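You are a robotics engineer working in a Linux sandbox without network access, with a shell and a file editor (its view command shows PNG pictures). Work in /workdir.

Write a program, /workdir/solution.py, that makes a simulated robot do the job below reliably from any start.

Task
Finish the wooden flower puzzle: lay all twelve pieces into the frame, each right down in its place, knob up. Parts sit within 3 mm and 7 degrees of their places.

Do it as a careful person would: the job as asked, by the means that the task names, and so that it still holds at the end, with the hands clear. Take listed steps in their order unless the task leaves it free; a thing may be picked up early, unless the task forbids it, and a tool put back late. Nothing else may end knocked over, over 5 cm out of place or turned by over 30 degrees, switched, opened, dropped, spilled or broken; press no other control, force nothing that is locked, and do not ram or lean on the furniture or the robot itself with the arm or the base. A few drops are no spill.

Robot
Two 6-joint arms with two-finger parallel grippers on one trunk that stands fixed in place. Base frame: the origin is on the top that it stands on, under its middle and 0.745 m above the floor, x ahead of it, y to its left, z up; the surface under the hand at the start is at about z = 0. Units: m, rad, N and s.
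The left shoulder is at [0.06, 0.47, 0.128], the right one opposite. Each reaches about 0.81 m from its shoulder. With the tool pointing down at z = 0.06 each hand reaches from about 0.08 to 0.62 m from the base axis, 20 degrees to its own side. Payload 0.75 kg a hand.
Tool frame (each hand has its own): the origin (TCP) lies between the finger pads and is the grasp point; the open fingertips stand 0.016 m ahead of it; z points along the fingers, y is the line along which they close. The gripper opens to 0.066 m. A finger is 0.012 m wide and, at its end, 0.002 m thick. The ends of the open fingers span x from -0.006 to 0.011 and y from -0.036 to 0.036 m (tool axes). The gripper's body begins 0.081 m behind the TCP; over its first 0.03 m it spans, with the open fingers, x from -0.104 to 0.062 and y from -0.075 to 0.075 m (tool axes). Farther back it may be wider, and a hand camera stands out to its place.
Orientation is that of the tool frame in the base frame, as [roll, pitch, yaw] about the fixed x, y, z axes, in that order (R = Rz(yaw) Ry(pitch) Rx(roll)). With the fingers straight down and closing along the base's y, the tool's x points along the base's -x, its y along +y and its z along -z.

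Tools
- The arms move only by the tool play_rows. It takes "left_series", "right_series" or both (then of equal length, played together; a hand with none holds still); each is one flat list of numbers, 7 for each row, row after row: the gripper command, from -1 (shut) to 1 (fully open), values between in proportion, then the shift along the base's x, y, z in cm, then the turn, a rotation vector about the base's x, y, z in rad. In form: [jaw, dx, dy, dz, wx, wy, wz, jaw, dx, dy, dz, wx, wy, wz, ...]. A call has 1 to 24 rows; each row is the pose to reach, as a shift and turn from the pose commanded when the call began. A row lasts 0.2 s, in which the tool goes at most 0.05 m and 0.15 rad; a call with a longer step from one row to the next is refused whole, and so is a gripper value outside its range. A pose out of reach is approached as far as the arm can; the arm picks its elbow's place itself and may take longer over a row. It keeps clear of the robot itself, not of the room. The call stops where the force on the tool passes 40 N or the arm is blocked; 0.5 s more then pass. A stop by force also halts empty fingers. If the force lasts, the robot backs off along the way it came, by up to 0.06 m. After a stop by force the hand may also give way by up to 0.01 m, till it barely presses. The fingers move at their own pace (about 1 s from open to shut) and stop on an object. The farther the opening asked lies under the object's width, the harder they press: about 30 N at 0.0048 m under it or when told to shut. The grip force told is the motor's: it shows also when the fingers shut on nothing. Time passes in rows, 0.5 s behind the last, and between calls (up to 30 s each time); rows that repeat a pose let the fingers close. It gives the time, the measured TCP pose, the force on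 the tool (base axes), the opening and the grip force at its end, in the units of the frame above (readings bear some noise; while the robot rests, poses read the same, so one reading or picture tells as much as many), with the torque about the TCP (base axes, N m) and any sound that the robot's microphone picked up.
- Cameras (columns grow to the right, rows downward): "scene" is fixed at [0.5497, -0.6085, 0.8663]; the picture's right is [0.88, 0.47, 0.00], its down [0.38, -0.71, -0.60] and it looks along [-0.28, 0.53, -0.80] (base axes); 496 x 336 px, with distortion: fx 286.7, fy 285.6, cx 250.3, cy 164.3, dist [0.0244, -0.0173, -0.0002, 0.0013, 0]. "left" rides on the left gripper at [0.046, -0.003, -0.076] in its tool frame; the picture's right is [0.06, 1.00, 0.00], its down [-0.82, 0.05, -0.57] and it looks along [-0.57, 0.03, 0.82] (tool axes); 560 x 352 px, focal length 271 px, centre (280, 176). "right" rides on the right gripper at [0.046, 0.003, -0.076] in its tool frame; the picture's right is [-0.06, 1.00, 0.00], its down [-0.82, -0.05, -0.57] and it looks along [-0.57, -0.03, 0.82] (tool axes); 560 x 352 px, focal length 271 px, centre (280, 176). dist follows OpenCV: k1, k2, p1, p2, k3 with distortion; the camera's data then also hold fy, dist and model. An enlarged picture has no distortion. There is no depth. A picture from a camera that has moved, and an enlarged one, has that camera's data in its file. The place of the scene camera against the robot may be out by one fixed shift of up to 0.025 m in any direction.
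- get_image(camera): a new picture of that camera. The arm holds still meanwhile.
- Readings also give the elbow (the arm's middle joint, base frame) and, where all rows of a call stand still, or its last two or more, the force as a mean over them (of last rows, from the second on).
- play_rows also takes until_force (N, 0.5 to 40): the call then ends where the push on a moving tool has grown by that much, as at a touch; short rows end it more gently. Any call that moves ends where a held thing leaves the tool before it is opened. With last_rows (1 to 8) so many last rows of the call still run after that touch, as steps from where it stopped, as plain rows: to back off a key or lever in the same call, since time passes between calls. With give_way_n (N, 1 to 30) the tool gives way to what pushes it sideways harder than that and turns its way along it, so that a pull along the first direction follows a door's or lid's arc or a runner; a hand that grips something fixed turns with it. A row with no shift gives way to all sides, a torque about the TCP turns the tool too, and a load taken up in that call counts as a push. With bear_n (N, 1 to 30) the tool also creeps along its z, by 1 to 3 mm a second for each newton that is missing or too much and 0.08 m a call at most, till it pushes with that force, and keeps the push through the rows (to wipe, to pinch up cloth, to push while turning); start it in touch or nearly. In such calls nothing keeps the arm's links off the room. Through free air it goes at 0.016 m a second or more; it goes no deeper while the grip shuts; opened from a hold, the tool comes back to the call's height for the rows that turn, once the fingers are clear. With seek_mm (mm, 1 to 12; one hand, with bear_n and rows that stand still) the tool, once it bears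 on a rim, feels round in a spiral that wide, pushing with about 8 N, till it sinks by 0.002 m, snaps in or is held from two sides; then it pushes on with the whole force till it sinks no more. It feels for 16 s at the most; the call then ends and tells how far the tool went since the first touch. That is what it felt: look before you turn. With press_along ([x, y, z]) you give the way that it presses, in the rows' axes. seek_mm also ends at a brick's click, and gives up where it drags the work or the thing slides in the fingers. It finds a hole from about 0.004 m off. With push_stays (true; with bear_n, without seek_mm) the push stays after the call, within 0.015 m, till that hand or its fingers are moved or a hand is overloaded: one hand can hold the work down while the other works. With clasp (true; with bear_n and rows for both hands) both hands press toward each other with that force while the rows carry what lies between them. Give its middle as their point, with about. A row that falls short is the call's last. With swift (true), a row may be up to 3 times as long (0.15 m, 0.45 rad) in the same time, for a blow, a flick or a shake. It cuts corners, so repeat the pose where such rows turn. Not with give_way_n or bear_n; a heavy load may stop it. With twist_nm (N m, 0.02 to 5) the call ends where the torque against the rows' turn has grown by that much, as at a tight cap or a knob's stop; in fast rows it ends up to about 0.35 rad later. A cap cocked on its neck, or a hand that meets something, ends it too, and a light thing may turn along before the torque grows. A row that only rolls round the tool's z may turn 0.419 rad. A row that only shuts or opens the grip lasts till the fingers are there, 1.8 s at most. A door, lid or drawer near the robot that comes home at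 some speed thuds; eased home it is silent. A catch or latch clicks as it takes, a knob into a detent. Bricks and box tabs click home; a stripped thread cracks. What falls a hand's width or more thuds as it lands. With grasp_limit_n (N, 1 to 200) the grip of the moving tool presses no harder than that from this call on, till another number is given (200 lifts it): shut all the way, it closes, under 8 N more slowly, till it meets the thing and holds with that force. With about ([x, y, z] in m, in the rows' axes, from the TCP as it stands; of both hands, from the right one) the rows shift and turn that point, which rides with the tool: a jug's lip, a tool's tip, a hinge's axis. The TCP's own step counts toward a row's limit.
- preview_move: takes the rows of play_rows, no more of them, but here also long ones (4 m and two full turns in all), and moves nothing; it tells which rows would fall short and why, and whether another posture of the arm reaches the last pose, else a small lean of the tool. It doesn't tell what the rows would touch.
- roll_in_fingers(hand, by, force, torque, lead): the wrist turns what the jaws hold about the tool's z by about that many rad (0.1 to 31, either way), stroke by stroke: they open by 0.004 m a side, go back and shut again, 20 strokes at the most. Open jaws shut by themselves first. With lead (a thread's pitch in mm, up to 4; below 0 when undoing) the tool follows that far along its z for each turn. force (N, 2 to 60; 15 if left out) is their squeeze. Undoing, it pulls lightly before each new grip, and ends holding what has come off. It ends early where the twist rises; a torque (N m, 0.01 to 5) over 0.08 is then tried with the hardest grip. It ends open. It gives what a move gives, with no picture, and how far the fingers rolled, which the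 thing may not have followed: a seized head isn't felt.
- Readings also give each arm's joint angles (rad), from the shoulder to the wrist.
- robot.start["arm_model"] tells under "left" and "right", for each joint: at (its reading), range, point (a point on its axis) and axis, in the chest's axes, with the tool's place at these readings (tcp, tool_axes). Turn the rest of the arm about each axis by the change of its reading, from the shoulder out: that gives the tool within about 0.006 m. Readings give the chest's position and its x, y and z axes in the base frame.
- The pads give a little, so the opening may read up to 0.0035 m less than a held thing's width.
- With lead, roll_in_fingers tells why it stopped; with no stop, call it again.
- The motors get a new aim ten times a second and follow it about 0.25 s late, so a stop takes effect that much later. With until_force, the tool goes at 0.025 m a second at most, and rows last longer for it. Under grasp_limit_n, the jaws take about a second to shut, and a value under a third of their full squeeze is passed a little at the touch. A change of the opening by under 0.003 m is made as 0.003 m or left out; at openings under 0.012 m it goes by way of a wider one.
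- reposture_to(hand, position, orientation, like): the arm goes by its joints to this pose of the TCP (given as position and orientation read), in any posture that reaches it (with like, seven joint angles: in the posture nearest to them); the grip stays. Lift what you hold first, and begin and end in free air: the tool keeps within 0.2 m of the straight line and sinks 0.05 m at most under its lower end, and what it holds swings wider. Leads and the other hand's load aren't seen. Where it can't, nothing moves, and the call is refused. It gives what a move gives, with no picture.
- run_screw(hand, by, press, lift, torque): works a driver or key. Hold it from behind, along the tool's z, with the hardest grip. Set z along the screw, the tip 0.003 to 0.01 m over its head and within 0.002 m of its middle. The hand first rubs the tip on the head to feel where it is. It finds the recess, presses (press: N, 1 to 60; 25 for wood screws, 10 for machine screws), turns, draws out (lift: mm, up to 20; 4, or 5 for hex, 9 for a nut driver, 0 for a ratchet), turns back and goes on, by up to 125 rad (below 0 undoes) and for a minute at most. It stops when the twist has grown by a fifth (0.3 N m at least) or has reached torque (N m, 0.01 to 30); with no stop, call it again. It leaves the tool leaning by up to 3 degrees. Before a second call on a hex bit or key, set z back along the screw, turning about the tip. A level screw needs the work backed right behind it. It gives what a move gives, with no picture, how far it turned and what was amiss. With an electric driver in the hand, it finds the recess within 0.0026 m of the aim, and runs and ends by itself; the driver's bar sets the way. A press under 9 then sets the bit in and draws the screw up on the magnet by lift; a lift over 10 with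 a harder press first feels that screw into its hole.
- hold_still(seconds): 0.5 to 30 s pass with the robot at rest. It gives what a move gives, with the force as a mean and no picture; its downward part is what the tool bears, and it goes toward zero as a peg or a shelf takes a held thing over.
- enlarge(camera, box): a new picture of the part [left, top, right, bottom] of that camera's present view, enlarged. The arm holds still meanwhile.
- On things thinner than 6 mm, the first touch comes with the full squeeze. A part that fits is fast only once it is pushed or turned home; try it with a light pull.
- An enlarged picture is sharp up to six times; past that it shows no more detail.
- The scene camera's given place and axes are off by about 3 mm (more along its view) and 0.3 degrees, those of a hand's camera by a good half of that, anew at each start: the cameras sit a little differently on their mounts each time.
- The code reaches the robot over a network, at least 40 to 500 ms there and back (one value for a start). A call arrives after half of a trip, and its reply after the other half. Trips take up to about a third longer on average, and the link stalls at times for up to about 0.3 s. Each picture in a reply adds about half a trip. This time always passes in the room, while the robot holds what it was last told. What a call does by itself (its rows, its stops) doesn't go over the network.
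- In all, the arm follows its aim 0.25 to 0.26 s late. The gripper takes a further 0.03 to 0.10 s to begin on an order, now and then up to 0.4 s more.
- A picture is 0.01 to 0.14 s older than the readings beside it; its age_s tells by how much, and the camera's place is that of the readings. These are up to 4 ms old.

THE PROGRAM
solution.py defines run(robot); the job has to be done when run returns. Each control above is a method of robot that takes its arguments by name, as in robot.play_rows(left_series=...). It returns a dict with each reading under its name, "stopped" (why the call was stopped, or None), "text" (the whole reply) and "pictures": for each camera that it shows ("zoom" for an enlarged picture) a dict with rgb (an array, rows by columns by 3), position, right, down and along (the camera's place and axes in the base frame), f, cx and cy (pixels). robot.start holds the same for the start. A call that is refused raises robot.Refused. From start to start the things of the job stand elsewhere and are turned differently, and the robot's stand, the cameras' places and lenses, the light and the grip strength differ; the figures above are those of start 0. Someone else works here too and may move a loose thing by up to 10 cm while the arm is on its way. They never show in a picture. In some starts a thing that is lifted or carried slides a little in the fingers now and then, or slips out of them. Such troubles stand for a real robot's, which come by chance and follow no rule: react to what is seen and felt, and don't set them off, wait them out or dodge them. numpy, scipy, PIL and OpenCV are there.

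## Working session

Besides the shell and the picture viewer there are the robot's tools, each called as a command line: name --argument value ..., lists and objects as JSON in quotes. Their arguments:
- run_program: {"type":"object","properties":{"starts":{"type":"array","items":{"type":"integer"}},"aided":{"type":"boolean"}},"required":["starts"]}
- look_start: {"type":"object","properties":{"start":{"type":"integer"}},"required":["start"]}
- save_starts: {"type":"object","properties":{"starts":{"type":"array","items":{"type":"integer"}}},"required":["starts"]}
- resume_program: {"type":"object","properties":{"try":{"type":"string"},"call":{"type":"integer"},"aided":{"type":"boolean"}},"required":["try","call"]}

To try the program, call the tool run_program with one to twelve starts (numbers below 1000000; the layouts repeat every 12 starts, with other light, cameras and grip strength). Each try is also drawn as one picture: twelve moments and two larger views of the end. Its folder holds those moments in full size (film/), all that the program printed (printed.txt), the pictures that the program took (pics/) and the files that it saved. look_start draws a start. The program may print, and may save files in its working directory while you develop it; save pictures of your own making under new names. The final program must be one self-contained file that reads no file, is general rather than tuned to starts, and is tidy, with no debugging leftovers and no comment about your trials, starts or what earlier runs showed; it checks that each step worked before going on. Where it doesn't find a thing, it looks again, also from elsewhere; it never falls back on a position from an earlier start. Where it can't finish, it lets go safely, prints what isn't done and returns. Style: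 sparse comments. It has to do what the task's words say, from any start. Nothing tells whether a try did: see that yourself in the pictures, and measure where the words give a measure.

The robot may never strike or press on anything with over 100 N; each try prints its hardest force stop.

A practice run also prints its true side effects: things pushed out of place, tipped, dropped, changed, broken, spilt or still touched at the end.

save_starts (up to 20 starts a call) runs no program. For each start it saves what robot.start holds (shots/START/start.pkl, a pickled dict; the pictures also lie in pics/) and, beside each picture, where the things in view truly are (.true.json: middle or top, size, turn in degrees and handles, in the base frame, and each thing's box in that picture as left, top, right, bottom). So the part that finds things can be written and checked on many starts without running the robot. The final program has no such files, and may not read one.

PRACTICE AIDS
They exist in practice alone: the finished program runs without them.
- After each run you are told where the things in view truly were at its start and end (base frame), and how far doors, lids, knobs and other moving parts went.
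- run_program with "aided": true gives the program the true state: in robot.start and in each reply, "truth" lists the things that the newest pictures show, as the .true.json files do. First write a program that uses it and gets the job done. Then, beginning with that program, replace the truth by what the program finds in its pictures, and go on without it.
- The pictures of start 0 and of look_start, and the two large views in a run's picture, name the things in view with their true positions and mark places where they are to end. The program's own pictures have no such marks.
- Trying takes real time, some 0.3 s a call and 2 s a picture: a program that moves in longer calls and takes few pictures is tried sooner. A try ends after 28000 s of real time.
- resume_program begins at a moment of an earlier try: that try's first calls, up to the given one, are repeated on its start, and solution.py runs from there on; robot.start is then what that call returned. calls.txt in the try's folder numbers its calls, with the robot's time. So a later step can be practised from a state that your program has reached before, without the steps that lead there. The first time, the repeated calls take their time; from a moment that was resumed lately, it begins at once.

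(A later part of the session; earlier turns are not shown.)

run_program --starts '[303,400,401,402,403,404,405,406,407,408,409,410]' --aided true

```text
start 303: the program ran to its end; ended at 1371 s after 1161 calls; force stops 0; side effects: none; picture: runs/036_start303/film.png
truly, at the start (base frame, m): puzzle frame middle [0.371, -0.035, 0.009], turned 3.0 degrees; yellow petal piece middle [0.452, 0.213, 0.022], turned -3.0 degrees; yellow petal piece middle [0.348, 0.29, 0.022], turned 151.0 degrees; yellow petal piece middle [0.26, 0.369, 0.022], turned 91.0 degrees; yellow petal piece middle [0.419, -0.411, 0.022], turned 96.0 degrees; yellow petal piece middle [0.352, -0.34, 0.022], turned -3.0 degrees; yellow petal piece middle [0.233, -0.268, 0.022], turned 97.0 degrees; orange middle piece middle [0.327, -0.213, 0.022], turned 139.0 degrees; large leaf piece middle [0.342, 0.411, 0.02], turned 129.0 degrees; long leaf piece middle [0.438, -0.287, 0.022], turned -37.0 degrees; broad leaf piece middle [0.206, -0.358, 0.018], turned 46.0 degrees; small leaf piece middle [0.243, 0.273, 0.022], turned -112.0 degrees; brown stalk piece middle [0.462, 0.348, 0.021], turned -126.0 degrees; puzzle parts board middle [0.335, 0.279, 0.004], turned -90.0 degrees; puzzle pieces board middle [0.346, -0.305, 0.004], turned -88.0 degrees
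truly, at the end (base frame, m): puzzle frame middle [0.367, -0.033, 0.009], turned 4.0 degrees; yellow petal piece middle [0.439, 0.047, 0.027], turned 86.0 degrees; yellow petal piece middle [0.472, 0.024, 0.027], turned 26.0 degrees; yellow petal piece middle [0.403, 0.03, 0.027], turned 146.0 degrees; yellow petal piece middle [0.401, -0.01, 0.027], turned -154.0 degrees; yellow petal piece middle [0.433, -0.032, 0.027], turned -94.0 degrees; yellow petal piece middle [0.469, -0.014, 0.027], turned -34.0 degrees; orange middle piece middle [0.437, 0.008, 0.027], turned 146.0 degrees; large leaf piece middle [0.35, -0.109, 0.027], turned -4.0 degrees; long leaf piece middle [0.266, -0.038, 0.027], turned 112.0 degrees; broad leaf piece middle [0.324, -0.005, 0.027], turned 84.0 degrees; small leaf piece middle [0.404, -0.073, 0.027], turned -16.0 degrees; brown stalk piece middle [0.311, -0.077, 0.027], turned 43.0 degrees; puzzle pieces board middle [0.346, -0.305, 0.004], turned -88.0 degrees; puzzle parts board middle [0.335, 0.279, 0.004], turned -90.0 degrees; yellow t-shirt middle [0.305, -0.586, 0.028], its own corners (two of the hem, then the upper outer ends) [[0.242, -0.568, 0.002], [0.271, -0.655, 0.002], [0.301, -0.682, 0.001], [0.261, -0.504, 0.001]], the middle of its top edge [0.405, -0.607, 0.002], 20% lying open
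All twelve pieces lie in their places.

start 400: the program ran to its end; ended at 1965 s after 1866 calls; force stops 0; side effects: none; picture: runs/036_start400/film.png
truly, at the start (base frame, m): puzzle frame middle [0.33, 0.08, 0.009], turned -90.0 degrees; yellow petal piece middle [0.482, 0.283, 0.022], turned -166.0 degrees; yellow petal piece middle [0.356, 0.318, 0.022], turned -156.0 degrees; yellow petal piece middle [0.276, 0.514, 0.02], turned -17.0 degrees; yellow petal piece middle [0.429, -0.283, 0.022], turned 110.0 degrees; yellow petal piece middle [0.356, -0.305, 0.022], turned -78.0 degrees; yellow petal piece middle [0.083, -0.185, 0.014], turned 129.0 degrees; orange middle piece middle [0.35, -0.145, 0.022], turned -80.0 degrees; large leaf piece middle [0.357, 0.407, 0.022], turned -65.0 degrees; long leaf piece middle [0.406, -0.092, 0.022], turned -175.0 degrees; broad leaf piece middle [0.281, -0.271, 0.022], turned -143.0 degrees; small leaf piece middle [0.275, 0.376, 0.022], turned 91.0 degrees; brown stalk piece middle [0.45, 0.5, 0.022], turned 101.0 degrees; puzzle parts board middle [0.35, 0.388, 0.004], turned -86.0 degrees; puzzle pieces board middle [0.35, -0.215, 0.004], turned -90.0 degrees
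truly, at the end (base frame, m): puzzle frame middle [0.331, 0.079, 0.009], turned -90.0 degrees; yellow petal piece middle [0.352, 0.044, 0.027], turned 112.0 degrees; yellow petal piece middle [0.39, 0.038, 0.027], turned 53.0 degrees; yellow petal piece middle [0.343, -0.024, 0.027], turned -128.0 degrees; yellow petal piece middle [0.406, 0.002, 0.027], turned -8.0 degrees; yellow petal piece middle [0.382, -0.029, 0.027], turned -68.0 degrees; yellow petal piece middle [0.328, 0.013, 0.027], turned 172.0 degrees; orange middle piece middle [0.367, 0.007, 0.027], turned -8.0 degrees; large leaf piece middle [0.257, 0.101, 0.027], turned -98.0 degrees; long leaf piece middle [0.333, 0.18, 0.027], turned 19.0 degrees; broad leaf piece middle [0.362, 0.121, 0.027], turned -9.0 degrees; small leaf piece middle [0.29, 0.045, 0.027], turned -110.0 degrees; brown stalk piece middle [0.291, 0.138, 0.027], turned -51.0 degrees; yellow t-shirt middle [0.305, -0.486, 0.028], its own corners (two of the hem, then the upper outer ends) [[0.242, -0.468, 0.002], [0.271, -0.555, 0.002], [0.301, -0.582, 0.001], [0.261, -0.404, 0.001]], the middle of its top edge [0.405, -0.507, 0.002], 20% lying open; puzzle parts board middle [0.35, 0.388, 0.004], turned -86.0 degrees; puzzle pieces board middle [0.35, -0.215, 0.004], turned -90.0 degrees
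Setback: the petal is not where it was
Setback: the petal is not where it was
All twelve pieces lie in their places.

start 401: the program ran to its end; ended at 1204 s after 965 calls; force stops 0; side effects: none; picture: runs/036_start401/film.png
truly, at the start (base frame, m): puzzle frame middle [0.331, -0.028, 0.009], turned -86.0 degrees; yellow petal piece middle [0.434, 0.226, 0.022], turned -102.0 degrees; yellow petal piece middle [0.342, 0.173, 0.022], turned -120.0 degrees; yellow petal piece middle [0.433, -0.358, 0.022], turned -152.0 degrees; yellow petal piece middle [0.322, -0.431, 0.022], turned -84.0 degrees; yellow petal piece middle [0.252, -0.322, 0.022], turned 63.0 degrees; orange middle piece middle [0.35, -0.245, 0.022], turned -80.0 degrees; large leaf piece middle [0.316, 0.339, 0.022], turned 45.0 degrees; long leaf piece middle [0.469, -0.289, 0.022], turned -15.0 degrees; broad leaf piece middle [0.145, -0.327, 0.014], turned 52.0 degrees; brown stalk piece middle [0.484, 0.356, 0.021], turned 23.0 degrees; puzzle parts board middle [0.352, 0.282, 0.004], turned -89.0 degrees; puzzle pieces board middle [0.35, -0.315, 0.004], turned -90.0 degrees
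truly, at the end (base frame, m): puzzle frame middle [0.328, -0.024, 0.009], turned -86.0 degrees; yellow petal piece middle [0.391, -0.061, 0.027], turned 56.0 degrees; yellow petal piece middle [0.352, -0.058, 0.027], turned 115.0 degrees; yellow petal piece middle [0.329, -0.091, 0.027], turned 175.0 degrees; yellow petal piece middle [0.346, -0.126, 0.027], turned -125.0 degrees; yellow petal piece middle [0.386, -0.129, 0.027], turned -64.0 degrees; yellow petal piece middle [0.408, -0.097, 0.027], turned -4.0 degrees; orange middle piece middle [0.368, -0.095, 0.027], turned 175.0 degrees; large leaf piece middle [0.254, -0.007, 0.027], turned -95.0 degrees; long leaf piece middle [0.325, 0.077, 0.027], turned 21.0 degrees; broad leaf piece middle [0.357, 0.019, 0.027], turned -7.0 degrees; small leaf piece middle [0.289, -0.061, 0.027], turned -107.0 degrees; brown stalk piece middle [0.286, 0.033, 0.027], turned -47.0 degrees; puzzle pieces board middle [0.35, -0.315, 0.004], turned -90.0 degrees; puzzle parts board middle [0.352, 0.282, 0.004], turned -89.0 degrees; yellow t-shirt middle [0.305, -0.586, 0.028], its own corners (two of the hem, then the upper outer ends) [[0.242, -0.568, 0.002], [0.271, -0.655, 0.002], [0.301, -0.682, 0.001], [0.261, -0.504, 0.001]], the middle of its top edge [0.405, -0.607, 0.002], 20% lying open
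Setback: the stalk is not where it was
Setback: the stalk is not under the hand
All twelve pieces lie in their places.

start 402: the program ran to its end; ended at 1265 s after 868 calls; force stops 0; side effects: none; picture: runs/036_start402/film.png
truly, at the start (base frame, m): puzzle frame middle [0.342, -0.009, 0.009], turned -7.0 degrees; yellow petal piece middle [0.46, 0.182, 0.022], turned -24.0 degrees; yellow petal piece middle [0.384, 0.237, 0.022], turned -177.0 degrees; yellow petal piece middle [0.207, 0.341, 0.014], turned -41.0 degrees; yellow petal piece middle [0.483, -0.447, 0.019], turned -18.0 degrees; yellow petal piece middle [0.354, -0.403, 0.022], turned -58.0 degrees; yellow petal piece middle [0.241, -0.254, 0.022], turned 47.0 degrees; orange middle piece middle [0.378, -0.18, 0.019], turned 47.0 degrees; large leaf piece middle [0.318, 0.321, 0.022], turned 96.0 degrees; long leaf piece middle [0.465, -0.252, 0.022], turned -178.0 degrees; broad leaf piece middle [0.225, -0.341, 0.022], turned 150.0 degrees; brown stalk piece middle [0.479, 0.363, 0.022], turned -44.0 degrees; puzzle parts board middle [0.349, 0.281, 0.004], turned -93.0 degrees; puzzle pieces board middle [0.35, -0.315, 0.004], turned -90.0 degrees
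truly, at the end (base frame, m): puzzle frame middle [0.341, -0.008, 0.009], turned -7.0 degrees; yellow petal piece middle [0.456, 0.029, 0.027], turned 15.0 degrees; yellow petal piece middle [0.379, 0.008, 0.027], turned -165.0 degrees; yellow petal piece middle [0.428, 0.057, 0.027], turned 75.0 degrees; yellow petal piece middle [0.39, 0.047, 0.027], turned 135.0 degrees; yellow petal piece middle [0.445, -0.009, 0.027], turned -45.0 degrees; yellow petal piece middle [0.407, -0.02, 0.027], turned -105.0 degrees; orange middle piece middle [0.418, 0.02, 0.027], turned 15.0 degrees; large leaf piece middle [0.311, -0.079, 0.027], turned -15.0 degrees; long leaf piece middle [0.242, 0.007, 0.027], turned 101.0 degrees; broad leaf piece middle [0.304, 0.028, 0.027], turned 72.0 degrees; small leaf piece middle [0.37, -0.054, 0.027], turned -27.0 degrees; brown stalk piece middle [0.277, -0.04, 0.027], turned 32.0 degrees; puzzle pieces board middle [0.35, -0.315, 0.004], turned -90.0 degrees; puzzle parts board middle [0.349, 0.281, 0.004], turned -93.0 degrees; yellow t-shirt middle [0.305, -0.586, 0.028], its own corners (two of the hem, then the upper outer ends) [[0.242, -0.568, 0.002], [0.271, -0.655, 0.002], [0.301, -0.682, 0.001], [0.261, -0.504, 0.001]], the middle of its top edge [0.405, -0.607, 0.002], 20% lying open
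All twelve pieces lie in their places.

start 403: the program ran to its end; ended at 1087 s after 884 calls; force stops 0; side effects: none; picture: runs/036_start403/film.png
truly, at the start (base frame, m): puzzle frame middle [0.326, -0.017, 0.009], turned -87.0 degrees; yellow petal piece middle [0.473, 0.172, 0.019], turned 103.0 degrees; yellow petal piece middle [0.356, 0.186, 0.022], turned -31.0 degrees; yellow petal piece middle [0.468, -0.394, 0.022], turned -30.0 degrees; yellow petal piece middle [0.361, -0.368, 0.022], turned -4.0 degrees; yellow petal piece middle [0.262, -0.311, 0.022], turned 23.0 degrees; orange middle piece middle [0.348, -0.23, 0.022], turned -101.0 degrees; large leaf piece middle [0.346, 0.336, 0.022], turned -64.0 degrees; long leaf piece middle [0.48, -0.32, 0.022], turned 175.0 degrees; broad leaf piece middle [0.206, -0.382, 0.018], turned -160.0 degrees; small leaf piece middle [0.257, 0.244, 0.022], turned 71.0 degrees; brown stalk piece middle [0.418, 0.321, 0.022], turned -84.0 degrees; puzzle parts board middle [0.334, 0.282, 0.004], turned -89.0 degrees; puzzle pieces board middle [0.356, -0.333, 0.004], turned -89.0 degrees
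truly, at the end (base frame, m): puzzle frame middle [0.324, -0.013, 0.009], turned -87.0 degrees; yellow petal piece middle [0.387, -0.052, 0.027], turned 55.0 degrees; yellow petal piece middle [0.324, -0.08, 0.027], turned 175.0 degrees; yellow petal piece middle [0.347, -0.048, 0.027], turned 115.0 degrees; yellow petal piece middle [0.341, -0.116, 0.027], turned -125.0 degrees; yellow petal piece middle [0.403, -0.087, 0.027], turned -5.0 degrees; yellow petal piece middle [0.381, -0.119, 0.027], turned -65.0 degrees; orange middle piece middle [0.363, -0.084, 0.027], turned 175.0 degrees; large leaf piece middle [0.249, 0.004, 0.027], turned -95.0 degrees; long leaf piece middle [0.321, 0.088, 0.027], turned 21.0 degrees; broad leaf piece middle [0.353, 0.029, 0.027], turned -7.0 degrees; small leaf piece middle [0.285, -0.049, 0.027], turned -107.0 degrees; brown stalk piece middle [0.282, 0.044, 0.027], turned -48.0 degrees; puzzle pieces board middle [0.356, -0.333, 0.004], turned -89.0 degrees; puzzle parts board middle [0.334, 0.282, 0.004], turned -89.0 degrees; yellow t-shirt middle [0.305, -0.586, 0.028], its own corners (two of the hem, then the upper outer ends) [[0.242, -0.568, 0.002], [0.271, -0.655, 0.002], [0.301, -0.682, 0.001], [0.261, -0.504, 0.001]], the middle of its top edge [0.405, -0.607, 0.002], 20% lying open
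All twelve pieces lie in their places.

start 404: the program ran to its end; ended at 1265 s after 951 calls; force stops 0; side effects: none; picture: runs/036_start404/film.png
truly, at the start (base frame, m): puzzle frame middle [0.341, -0.006, 0.009], turned 17.0 degrees; yellow petal piece middle [0.46, 0.185, 0.022], turned -27.0 degrees; yellow petal piece middle [0.378, 0.241, 0.022], turned -156.0 degrees; yellow petal piece middle [0.267, 0.398, 0.022], turned 36.0 degrees; yellow petal piece middle [0.428, -0.399, 0.022], turned 167.0 degrees; yellow petal piece middle [0.386, -0.31, 0.022], turned 24.0 degrees; yellow petal piece middle [0.269, -0.262, 0.022], turned -110.0 degrees; orange middle piece middle [0.356, -0.2, 0.022], turned -144.0 degrees; large leaf piece middle [0.381, 0.363, 0.022], turned 74.0 degrees; long leaf piece middle [0.469, -0.297, 0.022], turned -165.0 degrees; broad leaf piece middle [0.204, -0.394, 0.014], turned -68.0 degrees; small leaf piece middle [0.263, 0.276, 0.022], turned 4.0 degrees; brown stalk piece middle [0.49, 0.34, 0.02], turned 30.0 degrees; puzzle parts board middle [0.35, 0.275, 0.004], turned -90.0 degrees; puzzle pieces board middle [0.35, -0.315, 0.004], turned -90.0 degrees
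truly, at the end (base frame, m): puzzle frame middle [0.338, -0.005, 0.009], turned 17.0 degrees; yellow petal piece middle [0.427, 0.075, 0.027], turned 38.0 degrees; yellow petal piece middle [0.433, 0.036, 0.027], turned -21.0 degrees; yellow petal piece middle [0.39, 0.089, 0.027], turned 98.0 degrees; yellow petal piece middle [0.366, 0.025, 0.027], turned -141.0 degrees; yellow petal piece middle [0.403, 0.011, 0.027], turned -81.0 degrees; yellow petal piece middle [0.36, 0.064, 0.027], turned 157.0 degrees; orange middle piece middle [0.397, 0.051, 0.027], turned 39.0 degrees; large leaf piece middle [0.339, -0.082, 0.027], turned 9.0 degrees; long leaf piece middle [0.241, -0.032, 0.027], turned 125.0 degrees; broad leaf piece middle [0.29, 0.013, 0.027], turned 97.0 degrees; small leaf piece middle [0.383, -0.035, 0.027], turned -3.0 degrees; brown stalk piece middle [0.293, -0.06, 0.027], turned 56.0 degrees; puzzle pieces board middle [0.35, -0.315, 0.004], turned -90.0 degrees; puzzle parts board middle [0.35, 0.275, 0.004], turned -90.0 degrees; yellow t-shirt middle [0.305, -0.586, 0.028], its own corners (two of the hem, then the upper outer ends) [[0.242, -0.568, 0.002], [0.271, -0.655, 0.002], [0.301, -0.682, 0.001], [0.261, -0.504, 0.001]], the middle of its top edge [0.405, -0.607, 0.002], 20% lying open
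All twelve pieces lie in their places.

start 405: the program ran to its end; ended at 1062 s after 929 calls; force stops 0; side effects: none; picture: runs/036_start405/film.png
truly, at the start (base frame, m): puzzle frame middle [0.403, -0.021, 0.009], turned 12.0 degrees; yellow petal piece middle [0.446, 0.19, 0.022], turned 45.0 degrees; yellow petal piece middle [0.362, 0.221, 0.022], turned 1.0 degrees; yellow petal piece middle [0.212, 0.332, 0.018], turned 89.0 degrees; yellow petal piece middle [0.445, -0.414, 0.022], turned -56.0 degrees; yellow petal piece middle [0.342, -0.431, 0.022], turned 69.0 degrees; yellow petal piece middle [0.213, -0.259, 0.018], turned 145.0 degrees; orange middle piece middle [0.358, -0.297, 0.022], turned 147.0 degrees; large leaf piece middle [0.349, 0.375, 0.022], turned 104.0 degrees; long leaf piece middle [0.429, -0.266, 0.022], turned -115.0 degrees; broad leaf piece middle [0.206, -0.358, 0.018], turned 180.0 degrees; small leaf piece middle [0.249, 0.256, 0.022], turned 75.0 degrees; brown stalk piece middle [0.484, 0.288, 0.022], turned 37.0 degrees; puzzle parts board middle [0.356, 0.27, 0.004], turned -85.0 degrees; puzzle pieces board middle [0.35, -0.315, 0.004], turned -90.0 degrees
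truly, at the end (base frame, m): puzzle frame middle [0.399, -0.022, 0.009], turned 12.0 degrees; yellow petal piece middle [0.459, 0.068, 0.027], turned 94.0 degrees; yellow petal piece middle [0.495, 0.05, 0.027], turned 34.0 degrees; yellow petal piece middle [0.426, 0.045, 0.027], turned 154.0 degrees; yellow petal piece middle [0.429, 0.006, 0.027], turned -146.0 degrees; yellow petal piece middle [0.465, -0.011, 0.027], turned -86.0 degrees; yellow petal piece middle [0.498, 0.011, 0.027], turned -26.0 degrees; orange middle piece middle [0.462, 0.028, 0.027], turned 152.0 degrees; large leaf piece middle [0.394, -0.099, 0.027], turned 5.0 degrees; long leaf piece middle [0.3, -0.042, 0.027], turned 120.0 degrees; broad leaf piece middle [0.353, -0.001, 0.027], turned 93.0 degrees; small leaf piece middle [0.442, -0.056, 0.027], turned -7.0 degrees; brown stalk piece middle [0.35, -0.074, 0.027], turned 52.0 degrees; puzzle pieces board middle [0.35, -0.315, 0.004], turned -90.0 degrees; puzzle parts board middle [0.356, 0.27, 0.004], turned -85.0 degrees; yellow t-shirt middle [0.305, -0.586, 0.028], its own corners (two of the hem, then the upper outer ends) [[0.242, -0.568, 0.002], [0.271, -0.655, 0.002], [0.301, -0.682, 0.001], [0.261, -0.504, 0.001]], the middle of its top edge [0.405, -0.607, 0.002], 20% lying open
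All twelve pieces lie in their places.

start 406: the program ran to its end; ended at 1488 s after 1412 calls; force stops 0; side effects: none; picture: runs/036_start406/film.png
truly, at the start (base frame, m): puzzle frame middle [0.318, -0.02, 0.009], turned -89.0 degrees; yellow petal piece middle [0.443, 0.198, 0.022], turned 43.0 degrees; yellow petal piece middle [0.359, 0.209, 0.022], turned -157.0 degrees; yellow petal piece middle [0.241, 0.389, 0.022], turned 71.0 degrees; yellow petal piece middle [0.468, -0.381, 0.022], turned 8.0 degrees; yellow petal piece middle [0.402, -0.427, 0.022], turned 89.0 degrees; yellow petal piece middle [0.154, -0.292, 0.014], turned 58.0 degrees; orange middle piece middle [0.363, -0.295, 0.022], turned -87.0 degrees; large leaf piece middle [0.381, 0.336, 0.022], turned 67.0 degrees; long leaf piece middle [0.442, -0.3, 0.022], turned -154.0 degrees; broad leaf piece middle [0.268, -0.367, 0.022], turned -108.0 degrees; small leaf piece middle [0.272, 0.263, 0.022], turned 72.0 degrees; brown stalk piece middle [0.487, 0.331, 0.02], turned 117.0 degrees; puzzle parts board middle [0.355, 0.279, 0.004], turned -87.0 degrees; puzzle pieces board middle [0.35, -0.315, 0.004], turned -90.0 degrees
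truly, at the end (base frame, m): puzzle frame middle [0.311, -0.017, 0.009], turned -90.0 degrees; yellow petal piece middle [0.372, -0.057, 0.027], turned 52.0 degrees; yellow petal piece middle [0.308, -0.083, 0.027], turned 172.0 degrees; yellow petal piece middle [0.333, -0.052, 0.027], turned 112.0 degrees; yellow petal piece middle [0.387, -0.094, 0.027], turned -8.0 degrees; yellow petal piece middle [0.362, -0.125, 0.027], turned -68.0 degrees; yellow petal piece middle [0.323, -0.12, 0.027], turned -128.0 degrees; orange middle piece middle [0.347, -0.089, 0.027], turned 112.0 degrees; large leaf piece middle [0.238, 0.005, 0.027], turned -98.0 degrees; long leaf piece middle [0.313, 0.085, 0.027], turned 18.0 degrees; broad leaf piece middle [0.342, 0.025, 0.027], turned -10.0 degrees; small leaf piece middle [0.27, -0.051, 0.027], turned -110.0 degrees; brown stalk piece middle [0.272, 0.042, 0.027], turned -51.0 degrees; puzzle pieces board middle [0.35, -0.315, 0.004], turned -90.0 degrees; puzzle parts board middle [0.355, 0.279, 0.004], turned -87.0 degrees; yellow t-shirt middle [0.305, -0.586, 0.028], its own corners (two of the hem, then the upper outer ends) [[0.242, -0.568, 0.002], [0.271, -0.655, 0.002], [0.301, -0.682, 0.001], [0.261, -0.504, 0.001]], the middle of its top edge [0.405, -0.607, 0.002], 20% lying open
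Setback: a move was cut short: out of reach
All twelve pieces lie in their places.

start 407: the program ran to its end; ended at 1263 s after 881 calls; force stops 0; side effects: none; picture: runs/036_start407/film.png
truly, at the start (base frame, m): puzzle frame middle [0.323, -0.021, 0.009], turned -88.0 degrees; yellow petal piece middle [0.434, 0.189, 0.022], turned 40.0 degrees; yellow petal piece middle [0.35, 0.204, 0.022], turned -160.0 degrees; yellow petal piece middle [0.256, 0.4, 0.022], turned 30.0 degrees; yellow petal piece middle [0.433, -0.367, 0.022], turned -127.0 degrees; yellow petal piece middle [0.361, -0.424, 0.022], turned -28.0 degrees; yellow petal piece middle [0.161, -0.355, 0.014], turned -159.0 degrees; orange middle piece middle [0.354, -0.252, 0.022], turned -79.0 degrees; large leaf piece middle [0.321, 0.283, 0.022], turned 8.0 degrees; long leaf piece middle [0.433, -0.271, 0.022], turned -114.0 degrees; broad leaf piece middle [0.277, -0.385, 0.022], turned 111.0 degrees; small leaf piece middle [0.162, 0.29, 0.014], turned -82.0 degrees; brown stalk piece middle [0.399, 0.346, 0.022], turned -93.0 degrees; puzzle parts board middle [0.35, 0.275, 0.004], turned -90.0 degrees; puzzle pieces board middle [0.355, -0.322, 0.004], turned -89.0 degrees
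truly, at the end (base frame, m): puzzle frame middle [0.319, -0.019, 0.009], turned -89.0 degrees; yellow petal piece middle [0.341, -0.054, 0.027], turned 113.0 degrees; yellow petal piece middle [0.317, -0.086, 0.027], turned 173.0 degrees; yellow petal piece middle [0.38, -0.059, 0.027], turned 54.0 degrees; yellow petal piece middle [0.395, -0.095, 0.027], turned -7.0 degrees; yellow petal piece middle [0.372, -0.126, 0.027], turned -67.0 degrees; yellow petal piece middle [0.333, -0.122, 0.027], turned -127.0 degrees; orange middle piece middle [0.356, -0.091, 0.027], turned 173.0 degrees; large leaf piece middle [0.245, 0.001, 0.027], turned -97.0 degrees; long leaf piece middle [0.319, 0.082, 0.027], turned 19.0 degrees; broad leaf piece middle [0.349, 0.023, 0.027], turned -9.0 degrees; small leaf piece middle [0.278, -0.054, 0.027], turned -109.0 degrees; brown stalk piece middle [0.278, 0.039, 0.027], turned -50.0 degrees; puzzle pieces board middle [0.355, -0.322, 0.004], turned -89.0 degrees; puzzle parts board middle [0.35, 0.275, 0.004], turned -90.0 degrees; yellow t-shirt middle [0.305, -0.586, 0.028], its own corners (two of the hem, then the upper outer ends) [[0.242, -0.568, 0.002], [0.271, -0.655, 0.002], [0.301, -0.682, 0.001], [0.261, -0.504, 0.001]], the middle of its top edge [0.405, -0.607, 0.002], 20% lying open
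All twelve pieces lie in their places.

start 408: the program ran to its end; ended at 1303 s after 1075 calls; force stops 0; side effects: none; picture: runs/036_start408/film.png
truly, at the start (base frame, m): puzzle frame middle [0.308, -0.021, 0.009], turned 162.0 degrees; yellow petal piece middle [0.463, 0.173, 0.022], turned 125.0 degrees; yellow petal piece middle [0.344, 0.272, 0.022], turned 84.0 degrees; yellow petal piece middle [0.192, 0.367, 0.019], turned -60.0 degrees; yellow petal piece middle [0.465, -0.424, 0.022], turned 158.0 degrees; yellow petal piece middle [0.354, -0.411, 0.022], turned 24.0 degrees; yellow petal piece middle [0.232, -0.272, 0.022], turned 174.0 degrees; orange middle piece middle [0.353, -0.3, 0.022], turned -80.0 degrees; large leaf piece middle [0.327, 0.386, 0.022], turned 124.0 degrees; long leaf piece middle [0.458, -0.295, 0.022], turned 151.0 degrees; small leaf piece middle [0.253, 0.257, 0.022], turned -54.0 degrees; brown stalk piece middle [0.415, 0.319, 0.022], turned -80.0 degrees; puzzle parts board middle [0.333, 0.275, 0.004], turned -85.0 degrees; puzzle pieces board middle [0.35, -0.333, 0.004], turned -92.0 degrees
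truly, at the end (base frame, m): puzzle frame middle [0.303, -0.021, 0.009], turned 160.0 degrees; yellow petal piece middle [0.242, 0.005, 0.027], turned 61.0 degrees; yellow petal piece middle [0.263, -0.029, 0.027], turned 4.0 degrees; yellow petal piece middle [0.202, 0.003, 0.027], turned 121.0 degrees; yellow petal piece middle [0.244, -0.064, 0.027], turned -57.0 degrees; yellow petal piece middle [0.184, -0.032, 0.027], turned -178.0 degrees; yellow petal piece middle [0.205, -0.065, 0.027], turned -118.0 degrees; orange middle piece middle [0.223, -0.031, 0.027], turned 121.0 degrees; large leaf piece middle [0.349, 0.042, 0.027], turned 153.0 degrees; long leaf piece middle [0.398, -0.057, 0.027], turned -91.0 degrees; broad leaf piece middle [0.332, -0.064, 0.027], turned -120.0 degrees; small leaf piece middle [0.285, 0.03, 0.027], turned 140.0 degrees; brown stalk piece middle [0.373, -0.003, 0.027], turned -161.0 degrees; puzzle pieces board middle [0.35, -0.333, 0.004], turned -92.0 degrees; puzzle parts board middle [0.334, 0.275, 0.004], turned -85.0 degrees; yellow t-shirt middle [0.305, -0.586, 0.028], its own corners (two of the hem, then the upper outer ends) [[0.242, -0.568, 0.002], [0.271, -0.655, 0.002], [0.301, -0.682, 0.001], [0.261, -0.504, 0.001]], the middle of its top edge [0.405, -0.607, 0.002], 20% lying open
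Setback: a pose is out of reach
All twelve pieces lie in their places.

start 409: the program ran to its end; ended at 1481 s after 1029 calls; force stops 0; side effects: none; picture: runs/036_start409/film.png
truly, at the start (base frame, m): puzzle frame middle [0.354, -0.009, 0.009], turned -89.0 degrees; yellow petal piece middle [0.46, 0.185, 0.022], turned -115.0 degrees; yellow petal piece middle [0.357, 0.24, 0.022], turned 1.0 degrees; yellow petal piece middle [0.112, 0.242, 0.014], turned 118.0 degrees; yellow petal piece middle [0.471, -0.391, 0.022], turned -8.0 degrees; yellow petal piece middle [0.34, -0.44, 0.022], turned 59.0 degrees; yellow petal piece middle [0.228, -0.279, 0.022], turned 52.0 degrees; orange middle piece middle [0.372, -0.33, 0.022], turned -144.0 degrees; large leaf piece middle [0.355, 0.353, 0.022], turned 130.0 degrees; long leaf piece middle [0.482, -0.271, 0.019], turned -120.0 degrees; broad leaf piece middle [0.249, -0.388, 0.022], turned -38.0 degrees; small leaf piece middle [0.281, 0.245, 0.022], turned 165.0 degrees; brown stalk piece middle [0.435, 0.312, 0.022], turned -85.0 degrees; puzzle parts board middle [0.35, 0.275, 0.004], turned -90.0 degrees; puzzle pieces board middle [0.347, -0.329, 0.004], turned -89.0 degrees
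truly, at the end (base frame, m): puzzle frame middle [0.35, -0.013, 0.009], turned -91.0 degrees; yellow petal piece middle [0.37, -0.049, 0.027], turned 111.0 degrees; yellow petal piece middle [0.409, -0.055, 0.027], turned 51.0 degrees; yellow petal piece middle [0.399, -0.123, 0.027], turned -69.0 degrees; yellow petal piece middle [0.346, -0.079, 0.027], turned 171.0 degrees; yellow petal piece middle [0.359, -0.117, 0.027], turned -129.0 degrees; yellow petal piece middle [0.423, -0.092, 0.027], turned -9.0 degrees; orange middle piece middle [0.384, -0.087, 0.027], turned -129.0 degrees; large leaf piece middle [0.276, 0.01, 0.027], turned -99.0 degrees; long leaf piece middle [0.354, 0.088, 0.027], turned 17.0 degrees; broad leaf piece middle [0.381, 0.028, 0.027], turned -11.0 degrees; small leaf piece middle [0.308, -0.047, 0.027], turned -111.0 degrees; brown stalk piece middle [0.311, 0.047, 0.027], turned -52.0 degrees; puzzle pieces board middle [0.347, -0.329, 0.004], turned -89.0 degrees; puzzle parts board middle [0.35, 0.275, 0.004], turned -90.0 degrees; yellow t-shirt middle [0.305, -0.586, 0.028], its own corners (two of the hem, then the upper outer ends) [[0.242, -0.568, 0.002], [0.271, -0.655, 0.002], [0.301, -0.682, 0.001], [0.261, -0.504, 0.001]], the middle of its top edge [0.405, -0.607, 0.002], 20% lying open
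Setback: the petal is not where it was
All twelve pieces lie in their places.

start 410: the program ran to its end; ended at 1089 s after 957 calls; force stops 0; side effects: none; picture: runs/036_start410/film.png
truly, at the start (base frame, m): puzzle frame middle [0.334, -0.009, 0.009], turned -176.0 degrees; yellow petal piece middle [0.439, 0.213, 0.022], turned 81.0 degrees; yellow petal piece middle [0.36, 0.159, 0.022], turned 40.0 degrees; yellow petal piece middle [0.257, 0.384, 0.022], turned -71.0 degrees; yellow petal piece middle [0.485, -0.421, 0.019], turned 96.0 degrees; yellow petal piece middle [0.368, -0.377, 0.022], turned 103.0 degrees; yellow petal piece middle [0.23, -0.274, 0.022], turned 65.0 degrees; orange middle piece middle [0.35, -0.245, 0.022], turned -80.0 degrees; large leaf piece middle [0.394, 0.276, 0.022], turned 7.0 degrees; long leaf piece middle [0.454, -0.297, 0.022], turned 116.0 degrees; broad leaf piece middle [0.211, -0.404, 0.018], turned 110.0 degrees; small leaf piece middle [0.254, 0.243, 0.022], turned 70.0 degrees; brown stalk piece middle [0.457, 0.38, 0.022], turned -38.0 degrees; puzzle parts board middle [0.332, 0.279, 0.004], turned -90.0 degrees; puzzle pieces board middle [0.35, -0.315, 0.004], turned -90.0 degrees
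truly, at the end (base frame, m): puzzle frame middle [0.33, -0.013, 0.009], turned -177.0 degrees; yellow petal piece middle [0.228, -0.031, 0.027], turned 144.0 degrees; yellow petal piece middle [0.264, -0.015, 0.027], turned 84.0 degrees; yellow petal piece middle [0.296, -0.037, 0.027], turned 25.0 degrees; yellow petal piece middle [0.293, -0.076, 0.027], turned -35.0 degrees; yellow petal piece middle [0.225, -0.07, 0.027], turned -155.0 degrees; yellow petal piece middle [0.257, -0.093, 0.027], turned -95.0 degrees; orange middle piece middle [0.26, -0.054, 0.027], turned 145.0 degrees; large leaf piece middle [0.348, 0.062, 0.027], turned 175.0 degrees; long leaf piece middle [0.431, -0.01, 0.027], turned -69.0 degrees; broad leaf piece middle [0.373, -0.043, 0.027], turned -97.0 degrees; small leaf piece middle [0.294, 0.026, 0.027], turned 163.0 degrees; brown stalk piece middle [0.388, 0.03, 0.027], turned -138.0 degrees; puzzle pieces board middle [0.35, -0.315, 0.004], turned -90.0 degrees; puzzle parts board middle [0.332, 0.279, 0.004], turned -90.0 degrees; yellow t-shirt middle [0.305, -0.586, 0.028], its own corners (two of the hem, then the upper outer ends) [[0.242, -0.568, 0.002], [0.271, -0.655, 0.002], [0.301, -0.682, 0.001], [0.261, -0.504, 0.001]], the middle of its top edge [0.405, -0.607, 0.002], 20% lying open
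All twelve pieces lie in their places.
```

```bash
cd /workdir && cp backup/final_3.py solution.py; python dev/sm.py 036_start400 036_start406 | cut -c1-250; grep -h -B3 -A3 "STOP" runs/036_start406/notes.txt | cut -c1-620; grep -h -B4 -A2 "SETBACK" runs/036_start408/notes.txt | cut -c1-200
```

```text
## 036_start400
 SURVEY SURVEY
27/137s large leaf 0 left 0.1 [255. 0.] room0.5 <way38 r2 z4.0> c0:0.34/0.56
38/210s long leaf 1 right 50.01 left [60. 0.]
45/279s long leaf 1 left 0.04 [135. 0.] room0.5 <way-64 r0 z0.1> c1:0.35/0.42
56/347s broad leaf 2 right 1.34 left [240. -28.6]
62/410s broad leaf 2 left 0.06 [315. 6.9] room0.5 <way-38 r0 z0.5> c2:None/0.36 c2:0.28/0.6
75/469s small leaf 3 left 0.04 [45. 0.] room0.5 <way51 r0 z-0.1> c3:None/0.36 c3:0.4/0.53
88/532s stalk 4 left 0.28 [270. 0.] room0.5 <way141 r0 z0.8> c4:0.37/0.54
99/596s petal 6 right 0.29 [45. 13.8] room1.1 <way62 r0 z0.4> c6:0.19/0.58
110/661s petal 5 right 0.08 [315. 0.] room0.48 <way122 r0 z0.7> c5:0.24/0.68 c6:0.87/0.6
123/739s petal 10 left 0.29 [75. 13.8] room0.43 <way70 r1 z1.4> c10:0.24/0.67 SETBACK@139 the petal is not where it was SETBACK@145 the petal is not where it was INTRUDER@145 7 6 -0.28389664229043393
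147/869s petal 6 left 0.43 [300. 13.8] room0.3 <way-45 r0 z-0.2> c6:0.26/0.64
159/926s petal 7 left 0.05 [255. 0.] room0.27 <way-103 r0 z0.8> c7:0.1/0.54 c6:3.25/0.64 c6:3.46/0.54 INTRUDER@172 6 5 0.32337457358583216
174/1002s petal 6 right 0.86 [75. 20.6] room0.58 <way61 r2 z5.6> <way61 r0 z0.9> c6:0.28/0.59
191/1104s petal 5 right 0.47 [270. 0.] room0.31 <way121 r0 z-0.3> c5:0.22/0.69 c10:0.23/0.7 c6:0.48/0.57
206/1173s petal 8 left 0.05 [195. 0.] room0.28 <way-167 r0 z0.6> c8:0.2/0.56 SURVEY SURVEY INTRUDER@230 9 10 0.2838230767908422
232/1267s petal 10 right 0.08 [345. 0.] room0.52 <way-175 r0 z-0.2> c10:0.23/0.69 c5:0.45/0.68
245/1334s petal 9 right 0.09 [90. 0.] room0.45 <way-112 r0 z0.6> c9:0.21/0.67 c8:0.66/0.62 c10:0.13/0.68 INTRUDER@258 11 6 -0.377734270133968 INTRUDER@258 6 5 0.18658144803415883
260/1421s petal 6 left 0.85 [120. -13.8] room0.61 <way-45 r2 z4.1> c6:3.56/0.62 c6:3.51/0.62 c7:0.13/0.51
275/1497s petal 6 right 1.12 [255. -13.8] room0.62 <way62 r2 z4.8> <way62 r2 z3.7> c6:3.88/0.59 (c7:3.53/0.66) c6:3.73/0.67 c7:3.55/0.6 c7:3.66/0.69
298/1616s petal 5 right 0.9 [60. 6.9] room0.56 <way122 r0 z-0.1> c5:0.42/0.68 c10:0.23/0.7
316/1691s petal 6 left 1.55 [330. 13.8] room0.76 <way-44 r0 z1.0> c6:0.51/0.63 INTRUDER@326 7 8 0.13812942875933834
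328/1747s petal 7 left 0.52 [285. 13.8] room0.36 <way-104 r0 z0.1> c7:0.24/0.53 c6:0.5/0.63
341/1809s petal 8 left 0.38 [60. 0.] room0.44 <way-166 r0 z1.0> c8:0.12/0.57 c9:0.15/0.52
355/1876s middle 11 right 0.22 [315. 6.9] room0.04 <way125 r0 z1.6> c11:0.36/0.51 c9:0.22/0.68 c10:0.15/0.7 c7:0.27/0.61 c6:0.1/0.57 c3:None/0.35 c3:0.38/0.53 c0:1.1/0.54 c0:0.47/0.58 c4:0.22/0.55 END@386 cpu 294 real 2373 calls 1866
## 036_start406
 SURVEY SURVEY
27/127s large leaf 0 left 0.04 [225. 0.] room0.5 <way28 r0 z-0.1> c0:0.33/0.58
38/196s long leaf 1 right 0.52 [45. 20.6] room0.5 <way46 r0 z0.2> c1:0.36/0.41
49/261s broad leaf 2 right 0.11 [225. -6.9] room0.5 <way69 r2 z4.9> <way69 r0 z-0.5> c2:0.18/0.66
65/371s small leaf 3 left 0.14 [240. -6.9] room0.5 <way41 r0 z0.7> c3:0.35/0.59
76/446s stalk 4 left 0.28 [285. 6.9] room0.5 <way130 r0 z-0.5> c4:0.4/0.49
87/513s petal 5 right 0.1 [315. 0.] room1.1 <way115 r0 z0.4> c5:0.62/0.73 INTRUDER@96 10 5 -0.09633904496794941
98/584s petal 5 right 0.44 [90. 0.] room1.1 <way115 r0 z-0.0> c5:0.23/0.72
109/650s petal 10 right 0.07 [15. 0.] room0.28 <way178 r0 z-0.0> c10:0.12/0.72 c5:0.21/0.71
122/721s petal 6 right 0.07 [45. 0.] room0.58 <way55 r0 z0.3> c6:0.17/0.71 c5:0.21/0.72
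135/789s petal 7 left 0.54 [45. -13.8] room0.56 <way-113 r0 z0.3> c7:0.23/0.71 c6:0.22/0.7
148/862s petal 9 left 0.35 [120. 13.8] room0.53 <way121 r0 z-0.4> STOP@155 time: 921.3 left_position: [0.3128, -0.0892, 0.043 SETBACK@155 a move was cut short: out of reach c9:0.45/0.72 c10:0.11/0.72 INTRUDER@159 8 9 0.05907075526999897
161/941s petal 9 right 0.05 [240. 0.] room0.56 <way-118 r0 z-0.3> c9:0.12/0.71 c10:0.23/0.72
174/1005s petal 8 left 0.3 [345. -6.9] room0.33 <way-176 r0 z0.9> c8:0.25/0.71 c9:0.19/0.72 c7:0.19/0.71
189/1072s middle 11 right 0.1 [15. 0.] room0.13 <way120 r0 z0.1> c11:0.6/0.59 c9:3.92/0.65 c9:4.25/0.73 c10:0.16/0.7 INTRUDER@208 9 11 -0.13351358396472998
210/1148s middle 11 right 0.79 True [300. 6.9] c8:0.29/0.72 c7:0.18/0.72 c10:0.28/0.71 c5:0.23/0.69 INTRUDER@223 9 10 0.2612526287375285
225/1205s petal 9 right 0.58 [90. 0.] room0.69 <way-117 r0 z-0.8> c9:0.2/0.7 c8:0.23/0.71 INTRUDER@236 10 5 0.3071763677477673
238/1277s petal 5 right 0.83 [270. 0.] room0.58 <way116 r0 z0.0> c5:0.2/0.71 c6:0.13/0.71
251/1344s petal 10 right 0.38 [330. 0.] room0.34 <way-180 r0 z-0.2> c10:0.19/0.73 c5:0.24/0.72
265/1414s middle 11 right 0.43 [75. 0.] room0.54 <way121 r0 z-0.1> c11:0.41/0.58 c9:0.41/0.71 c10:0.25/0.71 c6:0.15/0.71 c2:0.19/0.66 c4:0.26/0.56 c0:0.34/0.58 END@291 cpu 220 real 1859 calls 1412
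[155 886s] track 2 0.56 182 [-0.4  0.3  0.   4.   0.4  1.1]
[155 908s] descent way121 cam4 t(0.0 0.4 z18.8 y8 t4 F-0) l(0.0 0.3 z18.7 y7 t4 F-0) l(0.2 0.1 z17.4 y4 t4 F1) l(0.2 -0.1 z17.1 y4 t4 F0) l(-0.1 -0.5 z16.9 y5 t7 F1) l(0.0 -0.0 z15.0 y4 t8 F1) l(-0.2 -0.1 z14.2 y4 t8 F-0) l(0.9 2.2 z11.1 y4 t4 F-2) l(1.1 2.3 z8.7 y4 t3 F-2) l(1.1 2.0 z8.2 y4 t3 F-1) l(0.4 1.4 z6.8 y5 t3 F-2) l(0.2 0.8 z5.4 y5 t3 F-1) l(0.5 0.4 z4.2 y5 t4 F-1) s(-1.3 -0.4 z4.5 y7 t161 F-0) p(-1.4 -0.5 z4.4 y7 t162 F0) p(-1.7 -0.6 z3.2 y8 t164 F3) s(-1.7 -0.6 z3.2 y8 t162 F2) s(-1.6 -0.5 z3.0 y11 t154 F-0) p(-1.5 -0.3 z3.0 y11 t154 F1) p(-1.6 -0.3 z3.0 y11 t154 F4) s(-1.6 -0.3 z2.8 y15 t149 F3) s(-
[155 920s] descent e(-0.4 -0.1 z-0.3 y18 t-7 F2) e(-0.4 -0.1 z-0.3 y16 t-7 F3) e(-0.4 -0.1 z-0.3 y16 t-7 F2) e(-0.4 -0.1 z-0.3 y16 t-7 F0) s(-0.5 -0.1 z-0.2 y12 t-11 F-1) p(-0.4 -0.1 z-0.2 y12 t-12 F-0) p(-0.4 -0.1 z-0.2 y12 t-12 F3) s(-0.4 -0.1 z-0.2 y12 t-12 F4) s(-0.3 -0.1 z-0.3 y15 t-18 F0) p(-0.3 -0.1 z-0.3 y15 t-19 F6) s(-0.2 -0.3 z-0.3 y15 t-25 F5) s(-0.2 -0.2 z-0.3 y19 t-28 F7) e(-0.1 -0.3 z-0.3 y19 t-29 F6) e(-0.1 -0.3 z-0.3 y19 t-29 F3) e(-0.1 -0.2 z-0.2 y21 t-29 F0) | tilt [-21.8  31.2]
[155 921s] STOP time: 921.3 left_position: [0.3128, -0.0892, 0.0434] left_orientation: [-3.112, 0.27, 2.0] left_wrist_force: [-0.4, -0.4, 1.0] left_mean force: [-1.35, 2.94, -0.18] left_ft_torque: [0.04, -0.07, 0.02] left_gripper_width: 0.0246 left_grasp_force: 0.0 left_joint angles: [1.136, 0.845, 0.0, 0.883, 0.033, 1.143, -0.019] left_elbow: [0.171, 0.2312, 0.283] left hand out of reach, approached as far as the arm can: row 1 (row 1: the arm can't take that pose from this posture; short by 0.0 m and 0.052 rad) right_position: [0.2743, -0.4034, 0.222] right_orientation: [3.131, -0.035, 3.138] right_wrist_force:
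[155 921s] SETBACK a move was cut short: out of reach
[156 930s] track 1 0.57 675 [-0.5 -0.6  0.4 -4.2 -2.4  1.7]
[157 930s] check! petal 9 0.45 0.72 91 3.7 [-0.6 -0.4  0.1  2.4  2.9 40.6]
[129 786s] held 0.65 29 [  0.4  -0.1  -1.5  41.7 -29.8  -6.4]
[130 786s] track 1 0.62 212 [-0.3  0.3  0.1  0.2 -1.5 -1.4]
[131 794s] held 0.39 31 [ -0.4  -0.4  -0.2 120.5 -76.7  19.5]
[133 794s] track 2 0.7 155 [ 0.3 -0.3  0.   0.4  1.2  1. ]
[133 794s] SETBACK a pose is out of reach
[133 818s] descent a(0.3 0.9 z28.9 y-6 t-2 F0) a(-0.5 0.2 z24.7 y-6 t3 F-0) a(-0.0 0.1 z24.4 y-7 t-0 F0) a(1.0 -0.4 z23.6 y-5 t-6 F2) a(0.4 -0.6 z21.4 y-5 t-6 F0) a(0.6 -0.4 z20.1 y-3 t-8 F0) a(-0.3 -
[135 832s] inspect petal 0.71 91 [ -0.1  -0.1  -1.4   7.1  47.5 -19.4]
```

```bash
cd /workdir && cmp solution.py backup/final_3.py && echo same && python -m py_compile solution.py && wc -l solution.py && grep -nE "open\(|truth|pickle|imwrite|\.save\(|np\.load|TODO|debug|start [0-9]" solution.py; grep -c "#" solution.py; grep -n "print(" solution.py
```

```text
same
1696 solution.py
19
23:        print(f'Setback: {setback}')
1686:                print(f'Setback: {setback}')
1692:        print('Not done: ' + ', '.join(left) if left else 'All twelve pieces lie in their places.')
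```

```bash
cd /workdir && grep -n "#" solution.py; sed -n 1,40p solution.py; sed -n 1640,1696p solution.py
```

```text
26:# ---------------------------------------------------------------- poses and polygons
132:# ---------------------------------------------------------------- the puzzle
133:# Frame axes: origin in the middle of the top face, x toward the flower.
134:# Piece axes: origin on the top face under the knob, x toward the tip.
140:PAD, GRIP_HEIGHT = np.array([2.5, 0, 8.0]), 13.0  # where the finger pads take the knob, in tool and in piece axes
223:# ---------------------------------------------------------------- fitting edge models to pictures
447:# ---------------------------------------------------------------- finding the frame
483:# ---------------------------------------------------------------- finding the pieces
643:# ---------------------------------------------------------------- the arms
647:DROOP = np.array([0, 32, 32, 55, 30, 0]) * 1e-6  # rad for each mm of the hand's lever
876:# ---------------------------------------------------------------- what lies where
1081:# ---------------------------------------------------------------- choosing arms and grasps
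1211:# ---------------------------------------------------------------- lowering a piece
1307:# ---------------------------------------------------------------- the job
1321:    # ------------------------------------------------------------ getting about
1356:    # ------------------------------------------------------------ looking round
1477:    # ------------------------------------------------------------ handling
1550:        if kind is PETAL and descent.height < 2.5:  # right out against the wall, which leaves room for the others
1606:    # ------------------------------------------------------------ the course of the job
"""Lays the twelve pieces of the wooden flower puzzle into their frame. Lengths are in mm."""
import copy
from contextlib import contextmanager
from functools import cache
from itertools import product

import cv2
import numpy as np
from numpy.lib.stride_tricks import sliding_window_view
from scipy.optimize import least_squares, linear_sum_assignment, minimize
from scipy.spatial.transform import Rotation


class Setback(Exception):
    """A step did not work out."""


@contextmanager
def reported():
    try:
        yield
    except Setback as setback:
        print(f'Setback: {setback}')


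# ---------------------------------------------------------------- poses and polygons


def pose(shift=(0, 0, 0), turn=(0, 0, 0)):
    T = np.eye(4)
    T[:3, :3] = cv2.Rodrigues(np.array(turn, float))[0]
    T[:3, 3] = shift
    return T


def flat(x, y, yaw, z=0.0):
    return pose((x, y, z), (0, 0, yaw))


def inv(T):
                if slot.tries < MOST_TRIES:
                    return piece, slot

    def fill(self, piece, slot):
        """Takes a piece to its slot, or first makes room for it there."""
        scene = self.scene
        cover = scene.covering(piece, slot)
        slot.tries += 1
        if cover:
            self.transfer(cover, scene.empty(cover.kind)[0], aside=True)
        elif scene.neighbours(slot) and slot.tries % 2 and scene.aim(slot)[1] < (0.4 if slot.tries > 1 else 0.1):
            scene.unseat(scene.intruder(slot))
        else:
            self.transfer(piece, slot)

    def search(self):
        """Looks for missing pieces, also in the slots that they were to go in."""
        scene, turn = self.scene, self.survey_turns.pop(0)
        scene.dismissed.clear()
        for arm in sorted(self.arms, key=lambda arm: arm is not self.active):
            self.survey(arm, turn)
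        scene.loose += [Piece(slot.kind, scene.frame @ slot.place, 0.3) for slot in scene.empty() if slot.tries]

    def step(self):
        """Does the next thing that needs doing. False if there is none."""
        scene = self.scene
        if not self.calibrated:
            self.calibrate()
        elif scene.unchecked():
            self.check(scene.unchecked())
        elif pair := self.next_pair():
            self.fill(*pair)
        elif self.survey_turns and any(slot.tries < MOST_TRIES for slot in scene.empty()):
            self.search()
        elif due := [slot for slot in scene.filled() if slot not in self.reviewed]:
            self.check(due)
        else:
            return False
        return True

    def run(self):
        for _ in range(MOST_STEPS):
            try:
                if not self.step():
                    break
            except Setback as setback:
                print(f'Setback: {setback}')
                with reported():
                    self.recover()
        with reported():
            self.use(None)
        left = [slot.kind.name for slot in self.scene.slots if not slot.checked]
        print('Not done: ' + ', '.join(left) if left else 'All twelve pieces lie in their places.')


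def run(robot):
    Job(robot).run()
```

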